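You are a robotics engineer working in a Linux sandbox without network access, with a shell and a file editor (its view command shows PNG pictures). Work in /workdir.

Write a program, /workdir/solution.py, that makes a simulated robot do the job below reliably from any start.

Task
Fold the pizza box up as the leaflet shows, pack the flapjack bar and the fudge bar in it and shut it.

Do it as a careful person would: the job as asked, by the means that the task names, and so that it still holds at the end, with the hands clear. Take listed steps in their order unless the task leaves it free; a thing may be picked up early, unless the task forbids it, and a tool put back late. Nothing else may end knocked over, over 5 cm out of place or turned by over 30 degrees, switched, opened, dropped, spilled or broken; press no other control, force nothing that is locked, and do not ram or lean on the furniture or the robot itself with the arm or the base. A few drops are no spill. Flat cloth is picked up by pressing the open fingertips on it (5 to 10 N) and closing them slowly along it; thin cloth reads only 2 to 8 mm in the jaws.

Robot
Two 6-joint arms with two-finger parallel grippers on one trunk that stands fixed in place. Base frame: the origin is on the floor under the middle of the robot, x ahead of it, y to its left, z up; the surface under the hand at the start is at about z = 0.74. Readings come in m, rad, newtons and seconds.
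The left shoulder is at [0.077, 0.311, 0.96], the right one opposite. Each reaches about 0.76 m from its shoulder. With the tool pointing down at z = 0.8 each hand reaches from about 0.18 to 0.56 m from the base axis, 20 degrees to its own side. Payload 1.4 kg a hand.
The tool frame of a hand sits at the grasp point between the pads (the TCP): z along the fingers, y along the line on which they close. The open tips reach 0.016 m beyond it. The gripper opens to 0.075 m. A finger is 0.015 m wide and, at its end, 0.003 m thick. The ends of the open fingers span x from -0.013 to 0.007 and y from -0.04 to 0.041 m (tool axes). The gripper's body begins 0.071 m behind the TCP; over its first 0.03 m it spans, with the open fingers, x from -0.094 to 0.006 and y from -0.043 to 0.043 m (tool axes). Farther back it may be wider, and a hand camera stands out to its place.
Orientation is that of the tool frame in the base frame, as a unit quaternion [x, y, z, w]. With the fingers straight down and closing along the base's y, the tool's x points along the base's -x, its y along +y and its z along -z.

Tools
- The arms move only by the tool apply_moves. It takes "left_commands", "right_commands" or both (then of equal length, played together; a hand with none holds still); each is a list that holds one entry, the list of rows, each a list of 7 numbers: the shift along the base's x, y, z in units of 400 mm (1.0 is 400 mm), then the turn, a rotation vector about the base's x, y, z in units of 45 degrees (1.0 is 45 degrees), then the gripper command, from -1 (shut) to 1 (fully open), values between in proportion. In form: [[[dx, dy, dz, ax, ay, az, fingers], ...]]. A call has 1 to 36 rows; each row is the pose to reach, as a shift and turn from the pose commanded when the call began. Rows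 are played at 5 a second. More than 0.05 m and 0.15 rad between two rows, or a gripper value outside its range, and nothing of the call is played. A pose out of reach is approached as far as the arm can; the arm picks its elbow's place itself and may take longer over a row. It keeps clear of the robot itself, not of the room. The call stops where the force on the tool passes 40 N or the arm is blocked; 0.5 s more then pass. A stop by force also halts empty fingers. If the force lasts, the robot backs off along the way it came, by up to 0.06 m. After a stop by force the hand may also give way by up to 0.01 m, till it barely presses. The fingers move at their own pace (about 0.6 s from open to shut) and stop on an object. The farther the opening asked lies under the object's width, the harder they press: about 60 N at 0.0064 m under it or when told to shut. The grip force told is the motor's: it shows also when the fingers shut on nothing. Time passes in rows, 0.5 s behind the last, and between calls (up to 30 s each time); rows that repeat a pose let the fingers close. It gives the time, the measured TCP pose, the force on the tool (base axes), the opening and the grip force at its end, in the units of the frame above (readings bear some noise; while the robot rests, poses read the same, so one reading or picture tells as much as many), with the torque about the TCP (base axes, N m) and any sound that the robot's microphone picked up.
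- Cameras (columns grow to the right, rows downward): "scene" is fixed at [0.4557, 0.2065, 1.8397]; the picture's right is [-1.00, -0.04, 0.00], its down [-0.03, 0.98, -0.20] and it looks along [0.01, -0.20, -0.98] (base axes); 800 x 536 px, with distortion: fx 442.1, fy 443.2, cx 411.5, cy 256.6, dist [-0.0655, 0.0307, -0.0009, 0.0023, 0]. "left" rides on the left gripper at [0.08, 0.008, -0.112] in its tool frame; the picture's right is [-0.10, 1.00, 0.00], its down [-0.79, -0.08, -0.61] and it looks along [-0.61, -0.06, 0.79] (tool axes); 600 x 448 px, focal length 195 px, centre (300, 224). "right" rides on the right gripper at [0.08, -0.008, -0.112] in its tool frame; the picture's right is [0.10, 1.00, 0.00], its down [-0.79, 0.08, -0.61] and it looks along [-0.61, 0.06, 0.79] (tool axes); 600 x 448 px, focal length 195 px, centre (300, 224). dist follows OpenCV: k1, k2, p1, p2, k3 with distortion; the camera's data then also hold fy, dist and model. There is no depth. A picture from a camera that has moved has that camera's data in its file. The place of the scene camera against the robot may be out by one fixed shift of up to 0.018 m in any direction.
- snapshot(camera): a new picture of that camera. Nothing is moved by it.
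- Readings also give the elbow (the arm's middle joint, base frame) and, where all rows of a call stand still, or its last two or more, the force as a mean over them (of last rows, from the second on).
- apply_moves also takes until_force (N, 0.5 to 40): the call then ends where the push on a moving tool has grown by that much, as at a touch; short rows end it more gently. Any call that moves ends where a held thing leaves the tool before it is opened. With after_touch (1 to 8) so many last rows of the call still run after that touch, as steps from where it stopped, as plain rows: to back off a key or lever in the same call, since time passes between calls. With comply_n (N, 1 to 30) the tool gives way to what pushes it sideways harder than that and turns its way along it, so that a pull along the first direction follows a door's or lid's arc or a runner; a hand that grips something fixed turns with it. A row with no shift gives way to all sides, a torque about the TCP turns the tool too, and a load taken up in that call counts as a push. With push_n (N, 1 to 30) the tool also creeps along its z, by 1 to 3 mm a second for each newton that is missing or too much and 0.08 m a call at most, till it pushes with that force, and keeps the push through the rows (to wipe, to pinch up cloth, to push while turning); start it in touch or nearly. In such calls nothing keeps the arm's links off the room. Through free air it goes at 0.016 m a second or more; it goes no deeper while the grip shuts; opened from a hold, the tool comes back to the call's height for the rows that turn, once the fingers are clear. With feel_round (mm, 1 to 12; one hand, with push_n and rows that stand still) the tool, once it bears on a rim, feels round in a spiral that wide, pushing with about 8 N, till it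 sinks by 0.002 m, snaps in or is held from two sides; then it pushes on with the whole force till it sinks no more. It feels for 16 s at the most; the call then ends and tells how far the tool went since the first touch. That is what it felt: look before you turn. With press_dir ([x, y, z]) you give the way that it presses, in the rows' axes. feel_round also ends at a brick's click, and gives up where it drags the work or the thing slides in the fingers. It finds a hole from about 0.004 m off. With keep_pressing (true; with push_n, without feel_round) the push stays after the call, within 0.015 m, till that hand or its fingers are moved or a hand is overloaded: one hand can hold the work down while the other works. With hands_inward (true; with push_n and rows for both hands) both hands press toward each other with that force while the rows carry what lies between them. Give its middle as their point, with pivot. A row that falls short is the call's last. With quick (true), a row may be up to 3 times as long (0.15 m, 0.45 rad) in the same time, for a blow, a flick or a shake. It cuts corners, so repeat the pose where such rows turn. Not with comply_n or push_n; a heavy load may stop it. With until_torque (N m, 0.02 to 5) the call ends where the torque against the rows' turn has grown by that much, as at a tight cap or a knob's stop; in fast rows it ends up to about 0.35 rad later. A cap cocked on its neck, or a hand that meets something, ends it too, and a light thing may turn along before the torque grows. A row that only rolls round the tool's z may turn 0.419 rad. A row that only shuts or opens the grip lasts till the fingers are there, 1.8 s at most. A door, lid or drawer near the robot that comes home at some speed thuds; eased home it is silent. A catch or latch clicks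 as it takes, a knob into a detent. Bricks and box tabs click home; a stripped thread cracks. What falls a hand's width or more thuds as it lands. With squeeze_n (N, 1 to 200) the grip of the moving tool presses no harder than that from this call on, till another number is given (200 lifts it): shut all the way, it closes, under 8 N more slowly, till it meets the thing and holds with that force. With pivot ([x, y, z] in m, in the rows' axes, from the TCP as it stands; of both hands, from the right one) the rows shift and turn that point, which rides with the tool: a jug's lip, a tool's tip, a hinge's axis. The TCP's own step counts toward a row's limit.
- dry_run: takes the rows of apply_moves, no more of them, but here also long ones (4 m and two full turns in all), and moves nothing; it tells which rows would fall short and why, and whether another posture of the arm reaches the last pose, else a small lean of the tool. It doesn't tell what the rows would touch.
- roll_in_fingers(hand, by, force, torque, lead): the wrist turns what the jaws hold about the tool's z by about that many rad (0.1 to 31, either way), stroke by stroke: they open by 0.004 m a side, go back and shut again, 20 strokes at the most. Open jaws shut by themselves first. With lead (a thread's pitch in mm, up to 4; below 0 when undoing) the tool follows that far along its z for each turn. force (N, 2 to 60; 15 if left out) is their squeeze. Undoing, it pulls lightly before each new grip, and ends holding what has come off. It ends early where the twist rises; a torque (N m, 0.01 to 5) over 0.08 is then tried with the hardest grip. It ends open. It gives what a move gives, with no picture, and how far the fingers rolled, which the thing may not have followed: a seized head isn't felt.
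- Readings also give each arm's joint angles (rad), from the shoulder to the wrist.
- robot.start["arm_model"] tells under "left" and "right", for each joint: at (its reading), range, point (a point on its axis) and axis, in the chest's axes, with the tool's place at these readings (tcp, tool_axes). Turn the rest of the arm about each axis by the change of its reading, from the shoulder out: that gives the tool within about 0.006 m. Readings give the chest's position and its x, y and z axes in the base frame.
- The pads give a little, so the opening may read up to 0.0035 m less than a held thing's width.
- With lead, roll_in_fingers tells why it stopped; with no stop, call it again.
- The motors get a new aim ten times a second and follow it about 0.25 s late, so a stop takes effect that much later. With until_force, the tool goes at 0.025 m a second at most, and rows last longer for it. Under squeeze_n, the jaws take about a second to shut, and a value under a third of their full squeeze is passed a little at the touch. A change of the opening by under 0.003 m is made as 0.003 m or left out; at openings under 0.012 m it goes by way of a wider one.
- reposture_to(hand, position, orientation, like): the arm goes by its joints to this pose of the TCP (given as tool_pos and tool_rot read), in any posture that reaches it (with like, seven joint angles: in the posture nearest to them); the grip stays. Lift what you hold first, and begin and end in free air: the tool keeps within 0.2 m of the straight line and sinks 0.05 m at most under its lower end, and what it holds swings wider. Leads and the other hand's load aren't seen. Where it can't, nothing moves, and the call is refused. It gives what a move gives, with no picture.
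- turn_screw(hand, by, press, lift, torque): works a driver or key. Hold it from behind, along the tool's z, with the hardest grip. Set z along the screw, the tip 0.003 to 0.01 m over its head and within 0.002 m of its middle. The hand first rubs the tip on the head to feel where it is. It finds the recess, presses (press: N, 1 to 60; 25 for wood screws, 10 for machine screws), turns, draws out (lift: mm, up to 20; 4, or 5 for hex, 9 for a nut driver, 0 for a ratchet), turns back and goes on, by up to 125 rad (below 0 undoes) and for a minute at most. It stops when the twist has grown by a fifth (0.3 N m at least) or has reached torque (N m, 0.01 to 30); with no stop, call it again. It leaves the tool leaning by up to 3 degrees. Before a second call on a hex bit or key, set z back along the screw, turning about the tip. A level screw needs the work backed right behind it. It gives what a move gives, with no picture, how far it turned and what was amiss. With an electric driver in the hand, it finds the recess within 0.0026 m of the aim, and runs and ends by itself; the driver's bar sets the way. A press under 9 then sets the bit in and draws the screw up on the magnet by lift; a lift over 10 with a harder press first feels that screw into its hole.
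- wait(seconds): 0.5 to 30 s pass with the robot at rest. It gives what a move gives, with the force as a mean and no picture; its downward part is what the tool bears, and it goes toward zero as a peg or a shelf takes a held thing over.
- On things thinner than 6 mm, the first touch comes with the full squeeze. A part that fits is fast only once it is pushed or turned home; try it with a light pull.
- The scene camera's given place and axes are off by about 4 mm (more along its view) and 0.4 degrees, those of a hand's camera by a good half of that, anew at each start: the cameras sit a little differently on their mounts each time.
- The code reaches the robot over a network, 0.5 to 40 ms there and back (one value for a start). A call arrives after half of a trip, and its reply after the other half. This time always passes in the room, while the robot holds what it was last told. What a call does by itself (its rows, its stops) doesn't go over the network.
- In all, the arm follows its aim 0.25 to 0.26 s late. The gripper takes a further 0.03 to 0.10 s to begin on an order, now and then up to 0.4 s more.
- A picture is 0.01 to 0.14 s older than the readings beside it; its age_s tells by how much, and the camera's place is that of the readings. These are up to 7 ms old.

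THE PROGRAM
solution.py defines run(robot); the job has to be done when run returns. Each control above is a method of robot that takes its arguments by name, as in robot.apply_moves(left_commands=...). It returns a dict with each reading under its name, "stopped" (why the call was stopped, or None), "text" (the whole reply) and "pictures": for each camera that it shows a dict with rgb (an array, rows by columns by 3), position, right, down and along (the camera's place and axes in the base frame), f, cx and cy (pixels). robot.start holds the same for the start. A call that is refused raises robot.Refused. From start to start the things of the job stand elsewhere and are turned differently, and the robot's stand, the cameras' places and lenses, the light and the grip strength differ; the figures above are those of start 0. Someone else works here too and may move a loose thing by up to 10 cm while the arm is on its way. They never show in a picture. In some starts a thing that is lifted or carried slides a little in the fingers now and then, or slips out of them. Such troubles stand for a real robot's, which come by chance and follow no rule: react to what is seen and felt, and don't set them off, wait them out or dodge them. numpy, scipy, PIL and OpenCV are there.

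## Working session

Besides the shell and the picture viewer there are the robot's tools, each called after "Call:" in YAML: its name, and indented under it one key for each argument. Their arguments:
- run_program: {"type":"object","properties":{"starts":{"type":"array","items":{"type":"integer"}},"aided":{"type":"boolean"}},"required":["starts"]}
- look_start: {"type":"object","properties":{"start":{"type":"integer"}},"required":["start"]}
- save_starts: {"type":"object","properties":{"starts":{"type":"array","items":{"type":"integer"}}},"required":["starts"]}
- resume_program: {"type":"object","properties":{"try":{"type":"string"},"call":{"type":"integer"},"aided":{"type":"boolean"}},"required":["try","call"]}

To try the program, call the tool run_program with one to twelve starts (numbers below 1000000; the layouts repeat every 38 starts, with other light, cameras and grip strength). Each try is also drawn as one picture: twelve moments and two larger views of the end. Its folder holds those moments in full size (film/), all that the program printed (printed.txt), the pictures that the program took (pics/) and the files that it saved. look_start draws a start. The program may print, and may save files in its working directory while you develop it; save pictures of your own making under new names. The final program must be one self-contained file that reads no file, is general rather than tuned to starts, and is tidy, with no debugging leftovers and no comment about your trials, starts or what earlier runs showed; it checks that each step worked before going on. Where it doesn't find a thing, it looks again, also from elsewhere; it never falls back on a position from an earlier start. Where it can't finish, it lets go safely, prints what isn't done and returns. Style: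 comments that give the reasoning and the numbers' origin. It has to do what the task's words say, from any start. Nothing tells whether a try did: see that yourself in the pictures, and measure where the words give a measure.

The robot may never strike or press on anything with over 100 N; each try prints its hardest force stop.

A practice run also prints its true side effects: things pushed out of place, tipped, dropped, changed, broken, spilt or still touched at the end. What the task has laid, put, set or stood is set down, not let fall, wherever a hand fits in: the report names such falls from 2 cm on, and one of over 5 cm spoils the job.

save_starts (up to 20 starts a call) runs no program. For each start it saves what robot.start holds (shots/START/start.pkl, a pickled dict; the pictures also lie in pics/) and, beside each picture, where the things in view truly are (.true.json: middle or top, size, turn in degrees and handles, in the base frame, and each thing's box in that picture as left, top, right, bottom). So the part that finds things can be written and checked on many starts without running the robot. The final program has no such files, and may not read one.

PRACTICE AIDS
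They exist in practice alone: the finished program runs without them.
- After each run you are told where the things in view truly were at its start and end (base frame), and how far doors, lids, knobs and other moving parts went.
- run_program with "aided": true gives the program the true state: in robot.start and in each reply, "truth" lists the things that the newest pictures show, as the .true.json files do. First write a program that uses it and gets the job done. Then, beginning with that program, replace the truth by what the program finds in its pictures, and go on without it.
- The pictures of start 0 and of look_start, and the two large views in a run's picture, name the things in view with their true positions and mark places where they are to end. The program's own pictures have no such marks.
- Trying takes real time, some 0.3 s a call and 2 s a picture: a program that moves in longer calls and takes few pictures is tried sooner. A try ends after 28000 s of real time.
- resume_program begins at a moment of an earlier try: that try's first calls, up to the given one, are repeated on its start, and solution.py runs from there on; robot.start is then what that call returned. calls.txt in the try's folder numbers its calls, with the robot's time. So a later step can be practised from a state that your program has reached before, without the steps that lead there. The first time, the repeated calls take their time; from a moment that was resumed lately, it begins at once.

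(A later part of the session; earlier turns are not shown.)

```bash
cd /workdir; cat src/d_est.py src/d_room.py src/e_move.py
```

```text
ARM={'left':NB,'right':NB+28}; SCENE=NB+56
HUE={}
def arm_pose(h,q,e):
    p0,R0,pts,ax=forward(h,q); qq=q+e[:6]; qq[1:5]+=e[18:22]*weight_torque(pts,ax,R0)
    p,R,_,_=forward(h,qq); Rb=turn(e[15:18])
    return Rb@(p-pts[0])+pts[0]+e[12:15]+e[22:25]-p0,turn(e[25:28])@Rb@R@R0.T
LOCAL=np.array([0.9]*3+[0.004]*3)
class Belief:
    def __init__(s,start):
        arm=np.r_[[0.004,0.008,0.008,0.05,0.04,0.04],[2]*3,[0.005]*3,[25,25,6],[0.008,0.012,0.003],[0.002,0.002,0.007,0.009],LOCAL]
        s.x=np.zeros(SCENE+6); s.x[2]=TABLE
        s.P=np.diag(np.r_[[30,30,0.2,0.001,0.001,0.1],[0.002]*len(HINGES),arm,arm,[10,10,10,0.007,0.007,0.007]]**2)
        s.hue={c:25. for c in('left','right','scene')}
        for h in HANDS:
            o=ARM[h]; s.x[o+18:o+22]=[0.002,0.001,0.013,0.02]; s.x[o+16]=-0.012; s.x[o+1]=-0.008
            q=np.delete(start[h+'_joint angles'],2)
            s.update(lambda x:arm_pose(h,q,x[o:o+28])[0],range(o,o+28),np.zeros(3),[4,4,4])
    def jac(s,f,cols):
        y=f(s.x); H=np.zeros((len(y),len(s.x)))
        for i in cols:
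            x=s.x.copy(); x[i]+=1e-4; H[:,i]=(f(x)-y)/1e-4
        return y,H
    def update(s,f,cols,value,sd):
        y,H=s.jac(f,cols); S=H@s.P@H.T+np.diag(np.square(sd)); K=s.P@H.T@np.linalg.inv(S)
        s.x=s.x+K@(value-y); s.P=s.P-K@S@K.T
    def box(s): return box_from(s.x)
    def loosen(s,place=0,yaw=0,tilt=0,**creases):
        for i,v in((0,place),(1,place),(5,np.radians(yaw)),(2,tilt*2),(3,np.radians(tilt)),(4,np.radians(tilt))): s.P[i,i]+=v*v
    def put(s,i,value,sd): s.x[i]=value; s.P[i,:]=0; s.P[:,i]=0; s.P[i,i]=sd*sd
    def expect(s,name,deg,sd): s.put(6+HINGES.index(name),np.radians(deg),np.radians(sd))
    def moved(s,h,amount):
        i=np.arange(ARM[h]+22,ARM[h]+28); k=np.exp(-amount)
        s.x[i]*=k; s.P[i,:]*=k; s.P[:,i]*=k; s.P[i,i]+=(1-k*k)*LOCAL**2
    def true(s,h,p,R,x=None):
        x=s.x if x is None else x
        dp,dR=arm_pose(h,inverse(h,p,R),x[ARM[h]:ARM[h]+28]); return p+dp,dR@R
    def joints(s,h,p,R):
        q=inverse(h,p,R)
        for _ in range(3):
            dp,dR=arm_pose(h,q,s.x[ARM[h]:ARM[h]+28]); q=inverse(h,p-dp,dR.T@R)
        return q
    def camera(s,name,pic,tool,x):
        p,R=cam_of(pic); p=p*1000
        if name=='scene': return p+x[SCENE:SCENE+3],turn(x[SCENE+3:])@R
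        tp,tR=s.true(name,*tool,x); o=ARM[name]; M=tR@turn(x[o+9:o+12])@tool[1].T
        return tp+tR@x[o+6:o+9]+M@(p-tool[0]),M@R
    def view(s,name,pic,tool):
        vw=View(pic,s.hue[name]); vw.name,vw.tool=name,tool; vw.p,vw.R=s.camera(name,pic,tool,s.x); return vw
    def see(s,vw,ranges=(20,14,9,6,4,3),least=0.45,tries=5):
        name=vw.name; p0,R0=s.camera(name,vw.pic,vw.tool,s.x); pivot=p0 if name=='scene' else s.true(name,*vw.tool)[0]
        def f(x):
            p,R=s.camera(name,vw.pic,vw.tool,x); D=R@R0.T
            return np.r_[x[:NB],p+D@(pivot-p0)-pivot,(D[2,1]-D[1,2])/2,(D[0,2]-D[2,0])/2,(D[1,0]-D[0,1])/2]
        y0,H=s.jac(f,range(SCENE,SCENE+6) if name=='scene' else range(ARM[name],ARM[name]+28)); H[:NB,:NB]=np.eye(NB)
        C=H@s.P@H.T+np.diag(np.r_[np.zeros(NB),[0.2]*3,[0.0007]*3]**2)+np.eye(NB+6)*1e-12
        y,Cp=fit(vw,y0,C,p0,R0,pivot,ranges)
        if vw.share<0.7:
            best=(vw.score,y); L=np.linalg.cholesky(C); dice=np.random.default_rng(0)
            for _ in range(tries):
                y,_=fit(vw,y0,C,p0,R0,pivot,ranges,y0+L@dice.normal(size=len(y0)))
                if vw.score>best[0]: best=(vw.score,y)
                if vw.share>0.7: break
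            y,Cp=fit(vw,y0,C,p0,R0,pivot,ranges[-2:],best[1])
        if vw.count<20 or vw.share<least: return False
        K=s.P@H.T@np.linalg.inv(C); s.x=s.x+K@(y-y0); P=s.P-K@(C-Cp)@K.T; s.P=(P+P.T)/2
        return True
    def touched(s,h,tool,point,z):
        def f(x):
            p,R=s.true(h,*tool,x); return (p+R@point)[2:]
        s.update(f,range(ARM[h],ARM[h]+28),np.array([z]),[0.7])
# ---------------------------------------------------------------- what the arms must keep clear of
def _hand_balls():
    balls=[]
    for z,x0,x1,r in((14,-4,3,2),(7,-7,2,2.7),(-1,-11,1,3.7),(-10,-18,0,5),(-20,-27,-1,6),(-31,-44,-2,7.5),(-43,-72,-4,9),(-57,-84,-6,12)):
        for x in np.linspace(x0,x1,int((x1-x0)/(1.5*r+3))+2): balls+=[(x,s*r,z,r,s) for s in(1,-1)]
    balls+=[(x,y,-74,15,0) for x in(-80,-57,-33,-10) for y in(-28,0,28)]
    balls+=[(-44,0,z,31,0) for z in(-100,-130)]+[(x,0,-124,8,0) for x in(0,18,36,54)]+[(80,0,-118,27,0)]
    return np.array(balls,float)
BALLS=_hand_balls()
LINK_R=np.r_[[45]*4,[42]*5,[42,40,40]]
RADII=np.r_[BALLS[:,3],LINK_R]
FINGER=np.r_[BALLS[:,4],LINK_R*0]
DEPTH=np.r_[16-BALLS[:,2],LINK_R*0+300]
BIG=(RADII>=8)|(DEPTH<3)
CHEST=np.array([162.,390.,800.,858.])
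def arm_balls(h,q,w):
    p,R,pts,_=forward(h,q); c=BALLS[:,:3].copy(); c[:,1]+=BALLS[:,4]*w/2
    t=np.array([0.25,0.5,0.75,1])[:,None]; s=np.array([0.2,0.4,0.6,0.8,0.9])[:,None]; e=np.array([0,0.5,1])[:,None]
    return np.vstack([p+c@R.T,pts[1]+(pts[2]-pts[1])*t,pts[2]+(pts[3]-pts[2])*s,pts[3]+(pts[4]-pts[3])*e])
def apart(a,b):
    return float((np.linalg.norm(a[BIG][:,None]-b[BIG][None],axis=2)-RADII[BIG][:,None]-RADII[BIG]).min())
def outside(*beyond):
    """Distance to a solid, from the distances beyond its faces; negative within."""
    e=np.array(beyond); return np.sqrt((np.maximum(e,0)**2).sum(0))+np.minimum(e.max(0),0)
def _edges():
    out=np.zeros((len(POLY),8,3)); out[:,:,2]=-1e3
    for i,P in enumerate(POLY):
        E=np.roll(P,-1,0)-P; n=np.c_[E[:,1],-E[:,0]]/np.linalg.norm(E,axis=1)[:,None]; out[i,:len(P)]=np.c_[n,-(n*P).sum(1)]
    return out
EDGES=_edges()
class Card:
    """The box in one state, ready for distance checks."""
    def __init__(s,state):
        F=state.frames(); s.R=np.array([F[n][0] for n in NAMES]); s.t=np.array([F[n][1] for n in NAMES])
    def gaps(s,P):
        L=(P[None]-s.t[:,None])@s.R
        out=np.maximum((L[...,:2]@EDGES[:,:,:2].transpose(0,2,1)+EDGES[:,None,:,2]).max(2),0)
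        return np.hypot(out,L[...,2])-THICK/2
class Room:
    def __init__(s,edge,leaflet,bars):
        s.edge,s.leaflet,s.bars=edge,leaflet,bars
    def on_table(s,P): return P@heading(s.edge[0])-s.edge[1]
    def off_leaflet(s,P):
        L=(P-[*s.leaflet[:2],TABLE])@rot(Z,s.leaflet[2]); n=unit([-SHEET[2],0,SHEET[1]])
        return outside(np.maximum(L@n,np.maximum(-L[...,0],L[...,0]-200)),abs(L[...,1])-SHEET[0]/2,L[...,2]-SHEET[2])
    def off_bars(s,P,but=None):
        gap=np.full(P.shape[:-1],1e3)
        for n,(x,y,yaw) in s.bars.items():
            if n!=but: L=(P-[x,y,TABLE])@rot(Z,yaw); gap=np.minimum(gap,outside(abs(L[...,0])-BAR[0]/2,abs(L[...,1])-BAR[1]/2,L[...,2]-BAR[2]-THICK))
        return gap
    @staticmethod
    def off_chest(P): return outside(P[...,0]-CHEST[0],abs(P[...,1])-CHEST[1],np.maximum(CHEST[2]-P[...,2],P[...,2]-CHEST[3]))
    def spare(s,P,card,touch=None,other=None,bar=None):
        """The least clearance (mm) beyond what errors of pose may use up. With `touch`, the fingers may meet the table and those panels."""
        body=FINGER==0; gaps=card.gaps(P)-RADII-np.where(DEPTH>200,18,np.where(body,8,3)); table=P[:,2]-TABLE-RADII-np.where(body,10,0)
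        if touch is not None:
            gaps[np.ix_([NAMES.index(n) for n in touch],~body)]=1e3; table[DEPTH<25]=1e3
        s.why={'card':gaps.min(),'table':table.min(),'chest':(s.off_chest(P)-RADII).min()-14,'leaflet':(s.off_leaflet(P)-RADII).min()-20,
               'bar':(s.off_bars(P,bar)-RADII).min()-6,'arm':1e3 if other is None else apart(P,other)-18}
        return float(min(s.why.values()))
FRICTION=np.radians([0.27,0.8,0.5,0.4,0.47,0.45])
STIFF=np.array([80,80,80,40,10,10.])
OTHER={'left':'right','right':'left'}
class Stuck(Exception): pass
class Pt:
    """A way point: tool point `at` is at p; R tool axes; w opening; f force the tool is to put on things; grip: opening asked for"""
    def __init__(s,p,R,w,at=TIP,f=(0,0,0),grip=None):
        s.R=R; s.w=w; s.at=np.array(at,float); s.f=np.array(f,float); s.tcp=np.array(p,float)-R@s.at; s.grip=w if grip is None else grip
    def point(s,at=None): return s.tcp+s.R@(s.at if at is None else at)
    def but(s,shift=(0,0,0),w=None,f=None,grip=None):
        return Pt(s.point()+shift,s.R,s.w if w is None else w,s.at,s.f if f is None else f,grip if grip is not None or w is not None else s.grip)
def finger(sign,w): return TIP+[0,sign*w/2,0]
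def between(a,b,step,spin=6.):
    pa,pb=a.point(b.at),b.point(); d=rotvec(b.R@a.R.T)
    n=max(1,int(np.ceil(max(np.linalg.norm(pb-pa)/step,np.linalg.norm(b.tcp-a.tcp)/36,np.degrees(np.linalg.norm(d))/spin,np.linalg.norm(b.f-a.f)/6,abs(b.w-a.w)/max(step*1.5,6))-1e-6)))
    return [Pt(pa+(pb-pa)*t,turn(d*t)@a.R,a.w+(b.w-a.w)*t,b.at,a.f+(b.f-a.f)*t,a.grip+(b.grip-a.grip)*t) for t in np.arange(1,n+1)/n]
def pose_of(h,q,w): return Pt(*forward(h,q)[:2],w,np.zeros(3))
def rest_pose(h): return Pt(shoulder(h)+heading(20*SIDE[h])*215+Z*15,pointing(20*SIDE[h]),OPEN)
def ease(q):
    """Room left in the joints, in mm of the same worth as clearance: the wrist sags by some degrees, and a straight elbow is weak."""
    return 150*float(min((np.minimum(q-Q_LOW,Q_HIGH-q)-[0.05,0.05,0.3,0.1,0.15,0.1]).min(),1))
class Body:
    def __init__(s,robot):
        s.robot=robot; s.last=robot.start; s.est=Belief(robot.start); s.room=None
        s.cmd={h:s.read(h) for h in HANDS}; s.aim={h:s.here(h) for h in HANDS}
        s.lead={h:np.zeros(6) for h in HANDS}; s.bias={h:np.zeros(6) for h in HANDS}; s.fric={h:FRICTION.copy() for h in HANDS}
        s.q={h:inverse(h,*s.read(h)) for h in HANDS}; s.lost=set(); s.holding={}
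    def read(s,h): return np.array(s.last[h+'_tool_pos'])*1000,Rotation.from_quat(s.last[h+'_tool_rot']).as_matrix()
    def width(s,h): return s.last[h+'_width']*1000
    def here(s,h):
        p,R=s.est.true(h,*s.read(h)); return Pt(p,R,min(s.width(h),OPEN),np.zeros(3))
    def balls(s,h,pt=None):
        pt=pt or s.aim[h]; return arm_balls(h,inverse(h,pt.tcp,pt.R),pt.w)
    def spare(s,h,pt,card,touch=None,other=None,bar=None):
        q=inverse(h,pt.tcp,pt.R); room=ease(q)
        if room<-15: return room-max(0,np.linalg.norm(forward(h,q)[0]-pt.tcp))
        return min(room,s.room.spare(arm_balls(h,q,pt.w),card,touch,other,bar))
    def path(s,h,pts,step=30.,spin=6.):
        out=[s.aim[h]]
        for p in pts: out+=between(out[-1],p,step,spin)
        return out[1:]
    def row(s,h,pt):
        q=s.est.joints(h,pt.tcp,pt.R); s.lead[h]=np.clip(s.lead[h]+(q-s.q[h])/0.003,-1,1); s.q[h]=q
        p,R,pts,ax=forward(h,q); tau=np.cross(ax,p+R@pt.at-pts)@pt.f/1000
        p,R,_,_=forward(h,np.clip(q+s.fric[h]*s.lead[h]+s.bias[h]+tau/STIFF,Q_LOW+0.02,Q_HIGH-0.02))
        return p,R,pt
    def play(s,paths,free=False,again=0,carry_on=False,**kw):
        rows={h:[s.row(h,p) for p in v] for h,v in paths.items()}; n=max(len(v) for v in rows.values())
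        rows={h:v+v[-1:]*(n-len(v)) for h,v in rows.items()}
        i=0
        while i<n:
            out=[]; index=[]; prev={h:s.cmd[h] for h in rows}
            while i<n:
                d={h:(rows[h][i][0]-prev[h][0],rotvec(rows[h][i][1]@prev[h][1].T)) for h in rows}
                k=int(max(max(np.linalg.norm(a)/48,np.linalg.norm(b)/0.144) for a,b in d.values()))+1
                if out and (len(out)+k>36 or any(np.trace(rows[h][i][1]@s.cmd[h][1].T)<-0.7 for h in rows)): break
                for t in np.arange(1,k+1)/k: out.append({h:(prev[h][0]+d[h][0]*t,turn(d[h][1]*t)@prev[h][1],rows[h][i][2]) for h in rows})
                prev={h:rows[h][i][:2] for h in rows}; index+=[i]*k; i+=1
            args={h+'_commands':[[[*((r[h][0]-s.cmd[h][0])/400).tolist(),*(rotvec(r[h][1]@s.cmd[h][1].T)/(np.pi/4)).tolist(),float(np.clip(2*r[h][2].grip/OPEN-1,-1,1))] for r in out]] for h in rows}
            was={h:s.read(h) for h in rows}
            s.last=s.robot.apply_moves(**args,**kw); s.note()
            for h in rows:
                s.cmd[h]=out[-1][h][:2]; s.aim[h]=out[-1][h][2]; p,R=s.read(h)
                s.est.moved(h,np.linalg.norm(p-was[h][0])/120+np.linalg.norm(rotvec(R@was[h][1].T))/0.7+0.03)
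            for h in rows:
                short=re.search(h+r' hand out of reach[^:]*:([^(]*)',s.last['text'])
                if short and str(len(out)) in re.findall(r'\d+',short.group(1)): s.lost.add(h); s.cmd[h]=(s.read(h)[0]+4*Z,s.read(h)[1])
            if s.last['stopped']:
                for h in rows:
                    s.cmd[h]=s.read(h); grip=s.aim[h].grip; s.aim[h]=s.here(h); s.aim[h].grip=grip; s.q[h]=inverse(h,*s.read(h)); s.lead[h]*=0
                at=re.search(r'row (\d+)',s.last['stopped'])
                if not(again and at and ('limit' in s.last['stopped'] or carry_on and 'left the tool' in s.last['stopped'])): return False
                again-=1; i=index[min(int(at.group(1)),len(index))-1]
        if free:
            for h in rows:
                if h in s.lost or np.linalg.norm(s.read(h)[0]-forward(h,s.q[h])[0])>25: s.resync(h); continue
                e=np.clip(s.q[h]-inverse(h,*s.read(h)),-0.02,0.02); e[1:4]*=ramp(s.q[h][2],0.6,1.0)
                s.bias[h]+=0.25*e; s.fric[h]=np.clip(s.fric[h]+0.2*e*s.lead[h],0.4*FRICTION,2*FRICTION)
        return True
    def note(s): pass
    def wait(s,seconds): s.last=s.robot.wait(seconds=seconds); s.note()
    def go(s,h,*pts,step=30.,spin=6.,**kw): return s.play({h:s.path(h,pts,step,spin)},**kw)
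    def resync(s,h):
        """After a stop the robot's commanded pose is unknown; a move by the joints sets it anew."""
        p,R,_=s.row(h,s.aim[h])
        try: s.last=s.robot.reposture_to(hand=h,position=(p/1000).tolist(),orientation=Rotation.from_matrix(R).as_quat().tolist(),like=list(s.last[h+'_joint angles']))
        except s.robot.Refused: return
        s.cmd[h]=(p,R); s.lost.discard(h); s.note()
    def route(s,h,goal,start=None,other=None):
        """Poses that lead by the joints from the present pose to the goal, directly or over higher ones, and their clearance."""
        start=start or s.aim[h]; card=Card(s.est.box()); other=s.balls(OTHER[h],other); ik=lambda p:inverse(h,p.tcp,p.R)
        a,z=ik(start),ik(goal); home=ik(rest_pose(h))
        def raised(q,by): return q+np.array([0,-0.3,0.05,0.05,0,0])*by
        def tucked(q): return np.r_[q[0],home[1:5],q[5]]
        vias=[[],[raised((a+z)/2,0.5)]]+[[raised(a,k),raised(z,k)] for k in(0.35,0.8,1.4)]+[[raised(a,k),tucked(a),tucked(z),raised(z,k)] for k in(0,0.4,0.9)]+[[raised(a,k),home,raised(z,k)] for k in(0,0.4,0.9)]
        best=(-np.inf,None); ends=[s.spare(h,p,card,None,other) for p in(start,goal)]
        for via in vias:
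            qs=[a]
            for q in via+[z]:
                n=int(max(abs(q-qs[-1])/[0.07,0.07,0.09,0.12,0.12,0.135]))+1; qs+=list(np.linspace(qs[-1],q,n+1)[1:])
            k=np.arange(len(qs)); ws=start.w+(goal.w-start.w)*np.minimum(k/min(k[-1],5),1)
            need=np.minimum(14,np.minimum(ends[0]-2+3*k,ends[1]-2+3*k[::-1]))
            lack=min(min(s.room.spare(arm_balls(h,q,w),card,None,other)-m,300*joint_margin(q)) for q,w,m in zip(qs,ws,need))
            if lack>best[0]: best=(lack,[pose_of(h,q,w) for q,w in zip(qs[1:-1],ws[1:-1])]+[goal])
            if lack>=0: break
        return best
    def at_rest(s,h): return np.linalg.norm(s.aim[h].tcp-rest_pose(h).tcp)<5
    def travel(s,h,goal):
        lack,pts=s.route(h,goal)
        if lack<-14 and not s.at_rest(OTHER[h]) and not s.aim[OTHER[h]].f.any():
            s.play({OTHER[h]:s.route(OTHER[h],rest_pose(OTHER[h]))[1]}); lack,pts=s.route(h,goal)
        if lack<-14: raise Stuck('no clear way for the %s arm'%h)
        return s.play({h:pts},free=True,squeeze_n=200)
    def look(s,name):
        r=s.robot.snapshot(camera=name); s.shot=r
        return s.est.view(name,r['pictures'][name],None if name=='scene' else s.read(name))
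def search(score,*ranges,draws=150,seed=0):
    """The best arguments for score(): random draws from the ranges (lists are choices), then smaller and smaller steps from the best."""
    dice=np.random.default_rng(seed)
    def draw(near=None,size=1):
        return [(r[dice.integers(len(r))] if near is None else near[i]) if isinstance(r,list) else dice.uniform(*r) if near is None
                else float(np.clip(near[i]+dice.normal()*size*(r[1]-r[0]),*r)) for i,r in enumerate(ranges)]
    found=sorted(((score(*x),x) for x in(draw() for _ in range(draws))),key=lambda f:-f[0])[:3]
    for k in range(draws):
        i=k%3 if k<draws//2 else int(np.argmax([f[0] for f in found])); x=draw(found[i][1],0.15*(1-k/draws)+0.015); v=score(*x)
        if v>found[i][0]: found[i]=(v,x)
    return max(found,key=lambda f:f[0])
```

```bash
cd /workdir; cat src/f_fold.py src/g_place.py
```

```text
KEEP,GIVE=0.65,12.
# flap: the crease it turns about, its length, where along the crease the fingers may go
FLAPS={'side+':('side+',53.,(-70,70)),'side-':('side-',53.,(-70,70)),'wing+':('wing+',45.3,(-285,-208)),'wing-':('wing-',45.3,(-285,-208)),
       'flap':('flap',44.9,(-52,52)),'inner':('top',59.2,(-24,24)),'front':('front',59.,(-60,60))}
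def crease_frame(st,name,along=0):
    """A point of the crease, and the direction across it, away from the parent panel."""
    parent,p,d,_=PANELS[name]; R,t=st.frames()[parent]; d=np.array([*d,0.]); p=np.array([*p,0.])+abs(d[[1,0,2]])*along
    return t+R@p,R@d
def with_angles(st,angles):
    st=st.copy(); st.ang.update(angles); return st
def bent(name,angle): return {'top':angle/2,'inner':angle/2} if name=='inner' else {name:angle}
def bend(st,name): return st.ang['top']+st.ang['inner'] if name=='inner' else st.ang[name]
def arc(r,degrees): return r*heading(degrees)[:2]
class Jaws:
    """A hand whose jaws close across a level crease. Places are (out from the crease, up from the card's middle); lean > 0 tips the hand the way the flap folds."""
    def __init__(s,st,crease,h,sign,along,pitch):
        s.h,s.sign=h,sign; s.p,out=crease_frame(st,crease,along); s.out=unit(out*[1,1,0]); s.axis=cross(s.out,Z); s.p[2]=TABLE+THICK/2
        y=s.out*sign; s.R=rot(y,pitch)@np.array([cross(y,-Z),y,-Z]).T; s.tip=TIP-X*10*ramp(s.R[2,0],-0.1,0.1)
    def pose(s,which,place,lean,w,f=(0,0),grip=None):
        """which: -1 puts the inner fingertip at the place, 1 the outer one, 0 the point between them."""
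        return Pt(s.p+s.out*place[0]+Z*place[1],rot(s.axis,lean)@s.R,w,s.tip+Y*which*s.sign*w/2,s.out*f[0]+Z*f[1],grip)
    def pin(s,d,lean,w,press=0,grip=None,up=0): return s.pose(-1,(-d,THICK/2+up),lean,w,(0,-press),grip)
    def place(s,p): return np.array([(p-s.p)@s.out,p[2]-s.p[2]])
def rate(b,h,keys,others=(None,)):
    m=np.inf
    for pt,card,touch in keys:
        for other in others:
            m=min(m,b.spare(h,pt,card,touch,other))
            if m<-15: return m
    return min(m,12)+0.1*min(m,40)
# ---------------------------------------------------------------- folding a flap with one hand
MOST_LEAN=46.
def pinch_steps(L,d,start,goal,lean0=0.):
    """(flap angle, lean of the hand, opening) while one fingertip pins the card d inside the crease and the other carries the flap's edge round."""
    out=[]; A=np.array([-d,THICK/2]); lean=lean0
    for th in np.r_[np.arange(start,goal,1.),goal]:
        E=arc(L,th)-A; psi,far=azimuth(E),np.linalg.norm(E)
        if not out: overlap=far*np.sin(np.radians(psi-lean0))
        stuck=psi-np.degrees(np.arcsin(min(overlap/far,1)))
        lean=max(lean,min(max(min(stuck,lean+1) if th-lean<58 else lean0,th-78 if th>78 else lean0),MOST_LEAN))
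        if lean>=MOST_LEAN and th-lean<40: out.append((th,lean,out[-1][2])); break
        w=max(far*np.cos(np.radians(psi-lean))+THICK/2*abs(np.sin(np.radians(th-lean))),0)
        if th>90+lean: w=(d*np.sin(np.radians(th))+THICK)/np.sin(np.radians(th-lean))
        out.append((th,lean,w))
    return np.array(out)
def plan_pinch(b,st,name,draws=100):
    crease,L,span=FLAPS[name]; now=bend(st,name); touch=(name,crease,PANELS[crease][0])+('fear+','fear-')*(name=='inner')
    cards=[Card(with_angles(st,bent(name,a))) for a in(now,max(now,45),145)]
    def score(h,sign,along,pitch):
        J=Jaws(st,crease,h,sign,along,pitch); d=OPEN-7-L
        keys=[(J.pin(d,MOST_LEAN if name!='inner' else 30,62),cards[1],touch),(J.pin(d,-2,OPEN),cards[0],touch),(J.pin(20,0,OPEN,up=70),cards[0],touch)]
        if name!='inner': keys.append((J.pin(L-17,MOST_LEAN,15),cards[2],touch))
        return rate(b,h,keys)-0.12*abs(pitch)-abs(along-np.mean(span))*0.02+min(b.room.on_table(J.p-J.out*15)-10,0)
    return search(score,list(HANDS),[1,-1],span,(-40,40),draws=draws)
# (lean, spare opening) for the catch of a flat flap's edge: with -2 degrees one tip is on the card and the other on the table
CATCHES=((-2.,7),(-3.3,10),(-0.8,9),(-2.,13),(-4.5,8),(0.5,11))
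def pinch_pass(b,name,how,goal,press,squeeze,hold=0,catch=CATCHES[0]):
    crease,L,_=FLAPS[name]; st=b.est.box(); J=Jaws(st,crease,*how); h=J.h; now=bend(st,name)
    lean0=catch[0]+2*ramp(now,2,8); d=min(OPEN-catch[1]-L*np.cos(np.radians(now)),L-17); S=pinch_steps(L,d,now,goal,lean0); w0=min(S[0,2]+14,OPEN)
    high=L*np.sin(np.radians(now))+12; above=J.pin(d,lean0,w0,up=high)
    if np.linalg.norm(b.aim[h].point(above.at)-above.point())>60: b.travel(h,J.pin(d,lean0,w0,up=high+20))
    b.go(h,above,step=15,free=True,squeeze_n=200)
    off=(above.point()-b.here(h).point(above.at))*[1,1,0]
    rows=b.path(h,[J.pin(d,lean0,w0,up=-3).but(off*0.7)],step=12); rows+=rows[-1:]+between(rows[-1],J.pin(d,lean0,w0,press,up=-3),12); rows+=rows[-1:]
    rows+=between(rows[-1],J.pin(d,lean0,S[0,2],press,S[0,2]-20,up=-3),2.7); rows+=rows[-1:]*3
    caught=True; lean=lean0
    if now<8:
        b.play({h:rows},again=2,squeeze_n=squeeze); rows=[]; rep(b,h,'catch'); caught=b.width(h)>S[0,2]-11 and b.last[h+'_finger_force']>5
        if caught: d=b.width(h)+1-L; S=pinch_steps(L,d,now,goal,lean0)
    if caught:
        t=np.r_[0,np.cumsum(np.maximum(abs(np.diff(S[:,1]))/6,abs(np.diff(S[:,2]))/4))+1e-6]; pinned=OPEN-catch[1]-L*np.cos(np.radians(now))
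        for k in np.linspace(0,t[-1],int(t[-1])+2)[1:]:
            th,lean,w=(np.interp(k,t,S[:,i]) for i in range(3)); rows.append(J.pin(d,lean,w,press,max(w-20+12*ramp(th,100,135),0),up=-3-lean/12))
        b.play({h:rows},again=2,carry_on=S[-1,0]>100,squeeze_n=squeeze); rep(b,h,'d%.0f %s'%(d,I(S[-1])))
        if hold and (b.last[h+'_finger_force']>3 or S[-1,0]>100): b.wait(hold)
    b.go(h,J.pin(d,lean,OPEN,press*0.5),J.pin(d,lean*0.6,OPEN,3),J.pin(d,0,OPEN,up=max(high,L*np.sin(np.radians(min(KEEP*(S[-1,0]-GIVE),90)))+14)),step=15,spin=8,squeeze_n=200)
def fold_flap(b,name,least,most=145):
    r=plan_pinch(b,b.est.box(),name); log(name,fmt(r)); how=r[1]; h=how[0]; misses=0
    for g in HANDS: let_go(b,g)
    make_way(b,OTHER[h]); b.travel(h,Jaws(b.est.box(),FLAPS[name][0],*how).pin(15,0,OPEN,up=30+40*(name=='inner'))); peek(b,h)
    for k in range(8):
        now=bend(b.est.box(),name)
        if now>least: return
        if now<3: pinch_pass(b,name,how,min(50,most),21,11,1,CATCHES[misses%6]); misses+=1
        elif now<20: pinch_pass(b,name,how,min(70,most),21,10,hold=2)
        else: pinch_pass(b,name,how,most,21,11,hold=3)
        peek(b,h)
# ---------------------------------------------------------------- holding the card down
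HOLD=18.
def leaning(h,p,tilt,side,roll):
    az=azimuth(p-shoulder(h)); return rot(heading(az),side)@pointing(az,tilt,roll)
def hold_pose(st,h,u,v,tilt,side,roll,up=0,press=0):
    p=st.c+st.R@[u,v,THICK]; R=leaning(h,p,tilt,side,roll)
    return Pt(p+Z*up,R,0,TIP-X*10*ramp(R[2,0],-0.1,0.1),-Z*press)
def plan_hold(b,st,h,span,cards,others,draws=120,first=None):
    def score(u,v,*lean):
        pt=hold_pose(st,h,u,v,*lean); keys=[(pt,c,('base','back','lid','front')) for c in cards]
        m=rate(b,h,keys[:1],others)
        if m>-15: m=min(m,rate(b,h,keys[1:]+[(pt.but(Z*65),cards[0],())]))
        return m-0.05*np.hypot(*lean[:2])-0.25*max(np.hypot(*lean[:2])-22,0)-0.01*abs(lean[2])+min(b.room.on_table(pt.point())-20,0)
    if first is not None and score(*first)>4: return score(*first),first
    return search(score,span,(-65,65),(-15,38),(-30,30),(-100,100),draws=2*draws)
def hold_down(b,h,how):
    if b.holding.get(h)==how: return
    let_go(b,h); st=b.est.box(); b.travel(h,hold_pose(st,h,*how,up=65))
    down=hold_pose(st,h,*how,press=HOLD); b.go(h,hold_pose(st,h,*how,up=6),down,down,step=14,again=1); b.holding[h]=how; rep(b,h,'hold')
def let_go(b,h):
    if b.holding.pop(h,None) is not None: pt=b.aim[h].but(f=(0,0,0)); b.go(h,pt,pt.but(Z*65),step=20)
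def make_way(b,h):
    let_go(b,h)
    if not b.at_rest(h): b.travel(h,rest_pose(h))
def with_holder(b,st,plan,span,usual,draws=120):
    """The better of the two ways to share the work between the hands: (score, working hand's arguments, holding hand's). The first key is where the work begins."""
    best=(-np.inf,None,None)
    for h in (usual,OTHER[usual]):
        if best[0]>9: break
        score,how,keys=plan(h); score-=3*(h!=usual)
        if score>max(best[0],-15):
            q0,q1=(inverse(h,p.tcp,p.R) for p in(rest_pose(h),keys[0][0]))
            others=[b.balls(h,k[0]) for k in keys]+[arm_balls(h,q0+(q1-q0)*t,OPEN) for t in(0.4,0.7)]
            held=plan_hold(b,st,OTHER[h],span,[k[1] for k in keys[1::2]],others,draws,b.holding.get(OTHER[h]))
            best=max(best,(min(score,held[0]+3),how,held[1]),key=lambda f:f[0])
        elif score>best[0]: best=(score,how,None)
    return best
def take_hold(b,h,hold):
    let_go(b,h)
    if b.holding.get(OTHER[h])!=hold: let_go(b,OTHER[h]); make_way(b,h)
    hold_down(b,OTHER[h],hold)
def follow(b,h,pts,shift=None,step=9,most=25,**kw):
    """Go through the poses, aiming off by `shift`; return the shift that also makes up for the error now left."""
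    shift=np.zeros(3) if shift is None else shift
    b.go(h,*(p.but(shift,grip=p.grip) for p in pts),step=step,again=1,carry_on=True,**kw); err=pts[-1].point()-b.here(h).point(pts[-1].at); b.err=err; b.err_t=b.last['time_s']
    shift=shift+0.9*err; return shift*min(1,most/np.linalg.norm(shift))
def settle(b,h,pt,shift,times=2,**kw):
    for _ in range(times):
        if np.linalg.norm(b.err)>2.5: shift=follow(b,h,[pt,pt],shift,**kw)
    return shift
# ---------------------------------------------------------------- the ears
SHUT=BALLS[BALLS[:,4]!=0]
EAR_ARM=43.
def ear_touch(st,name,angle,h,tilt,side,roll,low,twist):
    """Shut fingers against the outer face of an ear: the fingertip's place, the tool's axes, the way to push, and where on the ear they bear (from its crease, above the side's)."""
    su,sv=(1 if name[0]=='f' else -1),(1 if name[-1]=='+' else -1)
    R=rot(Z,-su*sv*twist*(angle-70))@leaning(h,st.c+st.R@[88.2*su,86.6*sv,0],tilt,side,roll)
    F,t=with_angles(st,{name:angle}).frames()[name]; L=(SHUT[:,:3]-TIP+4*X)@R.T@F; r=SHUT[:,3]
    along,up=EAR_ARM+su*L[:,0],low+sv*L[:,1]
    deep=np.where((along<60+0.7*r)&(up<51+0.7*r),L[:,2]+r,-99); i=deep.argmax(); soft=np.exp((deep-deep[i])/2)
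    return t+F@[(88.2+EAR_ARM)*su,(86.6+low)*sv,-deep[i]-THICK/2],R,unit(F[:,2]*[1,1,0]),soft@along/soft.sum(),soft@up/soft.sum(),deep[i]
def ear_pose(st,name,angle,*how,gap=0,up=0,push=0):
    p,R,n=ear_touch(st,name,angle,*how)[:3]
    return Pt(p-n*gap+Z*up,R,0,TIP-4*X,n*push)
def plan_ear(b,st,name,draws=100):
    touch=(name,); start=st.ang[name]; cards=[Card(with_angles(st,{name:a})) for a in(start,70,140)]
    def keys(*how): return [(ear_pose(st,name,start,*how,gap=9,up=55),cards[0],()),(ear_pose(st,name,start+8,*how),cards[0],touch),(ear_pose(st,name,70,*how),cards[1],touch),(ear_pose(st,name,140,*how),cards[2],touch)]
    def tipping(*how):
        """A push high on the ear and near its crease tips the side wall instead of folding the ear."""
        bear=np.array([ear_touch(st,name,a,*how)[3:] for a in(20,130)])
        return [9,4]@np.maximum(bear[:,1]/np.maximum(bear[:,0],10)-0.8,0)+0.25*np.maximum(bear[:,2]-12,0).sum()
    def plan(h):
        score,how=search(lambda *x:rate(b,h,keys(h,*x))-tipping(h,*x)-0.04*np.hypot(*x[:2]),(-20,45),(-35,35),(-100,100),(18,30),(0,0.9),draws=draws)
        return score,[h]+how,keys(h,*how)
    return with_holder(b,st,plan,(-140,70) if name[0]=='f' else (-70,125),'left' if name[0]=='f' else 'right',draws)
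def fold_ear(b,name,goal=142):
    r=plan_ear(b,b.est.box(),name); log(name,fmt(r),'%.1f'%r[1][-1],'hold',I(r[2] or 0)); _,how,hold=r; h=how[0]; take_hold(b,h,hold)
    st=b.est.box(); b.travel(h,ear_pose(st,name,st.ang[name],*how,gap=9,up=55)); peek(b,h)
    st=b.est.box(); start=st.ang[name]; pose=lambda a,**k:ear_pose(st,name,a,*how,**k)
    rows=b.path(h,[pose(start,gap=9,up=55),pose(start,gap=9),pose(start)],step=14)
    rows+=[pose(a,push=0.5+1.5*a/140,up=np.interp(a,[0,70,140],[0,6,-5])) for a in np.linspace(start,goal,int((goal-start)/10)+2)[1:]]
    shift=follow(b,h,rows,step=15,most=12); rep(b,h,'swept'); settle(b,h,rows[-1],shift,most=12); rep(b,h,'settled'); b.wait(2)
    b.go(h,pose(120,push=1),pose(100),pose(80,gap=3),pose(80,gap=3,up=55),step=14); peek(b,h)
# ---------------------------------------------------------------- the front wall
def curled(total):
    """How a push on the inner wall shares itself out over the three creases of the front."""
    front=np.interp(total,[0,50,80,110,140,170,190],[0,30,55,72,83,88,90]); top=min(0.57*(total-front),90)
    return {'front':front,'top':top,'inner':total-front-top}
def curl_pose(J,total,scoop,w=0,gap=0,lean=None):
    a=curled(total); under=max(total,104+scoop); over=np.interp(total,[170,270],[17,22])
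    tip=arc(53,a['front'])+arc(6.9,a['front']+a['top'])+arc(52.3,total)-arc(over,under)+arc(np.interp(total,[120,180],[4,1.3]),under-90)
    if tip[1]<0.5: tip+=arc((0.5-tip[1])/np.sin(np.radians(under)),under)
    force=arc(np.interp(total,[10,65,125,185],[0.3,1.7,2.9,4.9]),under+70)
    return J.pose(-1,tip+[gap,0],np.interp(total,[95,180],[scoop,4]) if lean is None else lean,w,force)
def close_pose(J,total,squeeze=0):
    """The outer finger keeps the front wall upright while the inner one turns the inner wall down against it."""
    lean=np.interp(total,[185,270],[-27,0]); tip=arc(53,90)+arc(6.9,45+total/2)+arc(np.interp(total,[185,270],[35,28]),total)+arc(1.3,total-90)
    w=(1.3-tip[0])/np.cos(np.radians(lean)); z=tip[1]+w*np.sin(np.radians(lean))
    return J.pose(1,(1.3,z),lean,w,(-np.interp(total,[185,270],[5,8]),-np.interp(total,[185,230,270],[5,4,1])),w-squeeze)
def plan_roll(b,st,draws=100):
    touch=('front','top','inner','fear+','fear-'); cards=[Card(with_angles(st,a)) for a in({},curled(110),curled(185),curled(270))]; now=bend(st,'inner')
    def keys(h,sign,along,pitch,scoop):
        J=Jaws(st,'front',h,sign,along,pitch); first=curl_pose(J,now,scoop,gap=22)
        return [(first.but(Z*50),cards[0],()),(first,cards[0],touch),(curl_pose(J,110,scoop),cards[1],touch),(curl_pose(J,185,scoop,OPEN),cards[2],touch),(curl_pose(J,185,scoop,OPEN,lean=-27),cards[2],touch),(J.pose(1,(1.3,12),0,10),cards[3],touch)]
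    def plan(h):
        score,how=search(lambda *x:rate(b,h,keys(h,*x))-0.1*abs(x[2])-0.04*abs(x[1])-0.2*(x[3]+45),[1,-1],(-30,30),(-40,40),(-45,-25),draws=draws)
        return score,[h]+how,keys(h,*how)
    return with_holder(b,st,plan,(-35,10),'left',draws)
def roll_over(b):
    r=plan_roll(b,b.est.box()); log('roll',fmt(r),I(r[2] or 0)); _,(*how,scoop),hold=r; h=how[0]; take_hold(b,h,hold)
    st=b.est.box(); J=Jaws(st,'front',*how); b.travel(h,curl_pose(J,bend(st,'inner'),scoop,gap=22).but(Z*50,f=(0,0,0))); peek(b,h)
    st=b.est.box(); J=Jaws(st,'front',*how); now=bend(st,'inner'); first=curl_pose(J,now,scoop,gap=22).but(f=(0,0,0))
    shift=follow(b,h,[first.but(Z*8)],step=14)
    shift=follow(b,h,[first]+[curl_pose(J,a,scoop) for a in np.linspace(now,70,6)],shift*0.7); rep(b,h,'70')
    shift=follow(b,h,[curl_pose(J,a,scoop) for a in np.linspace(80,130,6)],shift); rep(b,h,'130'); peek(b,h)
    shift=follow(b,h,[curl_pose(J,a,scoop) for a in np.linspace(140,185,5)],shift); rep(b,h,'185'); shift=settle(b,h,curl_pose(J,185,scoop),shift); rep(b,h,'185'); peek(b,h); save(b,'curl'); b.shift=shift; b.how=how,scoop; save(b,'curl')
    roll_down(b)
def roll_down(b):
    how,scoop=b.how; h=how[0]; shift=b.shift; J=Jaws(b.est.box(),'front',*how)
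    shift=follow(b,h,[curl_pose(J,185,scoop,OPEN),curl_pose(J,185,scoop,OPEN,lean=-27)],shift,step=6); rep(b,h,'open'); peek(b,h)
    shift=follow(b,h,[close_pose(J,185)],shift,step=3,squeeze_n=20); rep(b,h,'wall'); shift=settle(b,h,close_pose(J,185),shift); rep(b,h,'wall'); peek(b,h)
    shift=follow(b,h,[close_pose(J,a,2) for a in np.linspace(195,230,4)],shift,step=3); rep(b,h,'230'); peek(b,h)
    shift=follow(b,h,[close_pose(J,a,4) for a in np.linspace(240,270,4)],shift,step=3); rep(b,h,'270'); shift=settle(b,h,close_pose(J,270,8),shift); rep(b,h,'270'); peek(b,h)
    b.go(h,close_pose(J,270,9).but(shift,grip=0),squeeze_n=45); b.wait(1.5); rep(b,h,'hard'); log(b.last['text'][-300:]); peek(b,h)
    b.go(h,J.pose(0,(-3,26),0,30),J.pose(0,(-3,80),0,30),step=14,squeeze_n=200); peek(b,h)
# ---------------------------------------------------------------- moving the box about
def placed(st,x,y,yaw): return State([x,y,TABLE],rot(Z,yaw),st.ang)
def place_of(st): return np.array([*st.c[:2],azimuth(st.R[:,0])])
def wall_pose(st,name,h,sign,along,pitch,slant,w=30,up=0):
    """The jaws astride a standing wall, 17 mm down from its top."""
    a=st.ang[name]; return Jaws(st,name,h,sign,along,pitch).pose(0,arc(36,a)+[0,up],a-90+slant,w)
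def plan_shift(b,st,goal,draws=100):
    walls=[n for n in('side+','side-') if st.ang[n]>55]; here=place_of(st); best=(-np.inf,)
    for part in(1,0.7,0.45,0.25):
        states=[st,placed(st,*(here+(goal-here)*part))]; cards=[Card(s) for s in states]
        def score(name,*how):
            keys=[(wall_pose(s,name,*how,up=up),c,(name,)) for up in(0,45) for s,c in zip(states,cards)]
            return rate(b,how[0],keys)-0.05*abs(how[3])-0.25*abs(how[4])-0.03*abs(how[2])
        value,how=search(score,walls,list(HANDS),[1,-1],(-55,55),(-45,45),(-15,20),draws=draws)
        best=max(best,(min(value,3)+part,how,part),key=lambda f:f[0])
        if value>3: break
    return best
def shift_box(b,goal):
    goal=np.array(goal,float)
    for _ in range(4):
        st=b.est.box(); here=place_of(st)
        if np.linalg.norm((goal-here)*[1,1,3])<18: return
        r=plan_shift(b,st,goal); log('shift',I(here),'->',I(goal),fmt(r),r[1][0],r[2]); _,how,part=r; h=how[1]
        for g in HANDS: let_go(b,g)
        make_way(b,OTHER[h]); b.travel(h,wall_pose(st,*how,w=45,up=45)); peek(b,h)
        st=b.est.box(); here=place_of(st); grasp=wall_pose(st,*how)
        b.go(h,wall_pose(st,*how,w=45,up=45),grasp,step=14,free=True); shut=grasp.but(w=0)
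        b.play({h:between(grasp,shut,4)+[shut]*3},squeeze_n=12); rep(b,h,'grasp')
        n=int(np.linalg.norm((goal-here)*[1,1,4])*part/14)+2; states=[placed(st,*(here+(goal-here)*part*t)) for t in np.linspace(0,1,n)]
        rows=[wall_pose(s,*how,w=0,up=4) for s in states]; b.play({h:rows+[wall_pose(states[-1],*how,w=0)]*2}); rep(b,h,'there')
        b.go(h,wall_pose(states[-1],*how,w=30),wall_pose(states[-1],*how,w=45,up=45),step=12,squeeze_n=200)
        x,y,yaw=place_of(states[-1])
        for i,v,sd in((0,x,8),(1,y,8),(5,np.radians(yaw),0.06)): b.est.put(i,v,sd)
        peek(b,h)
```

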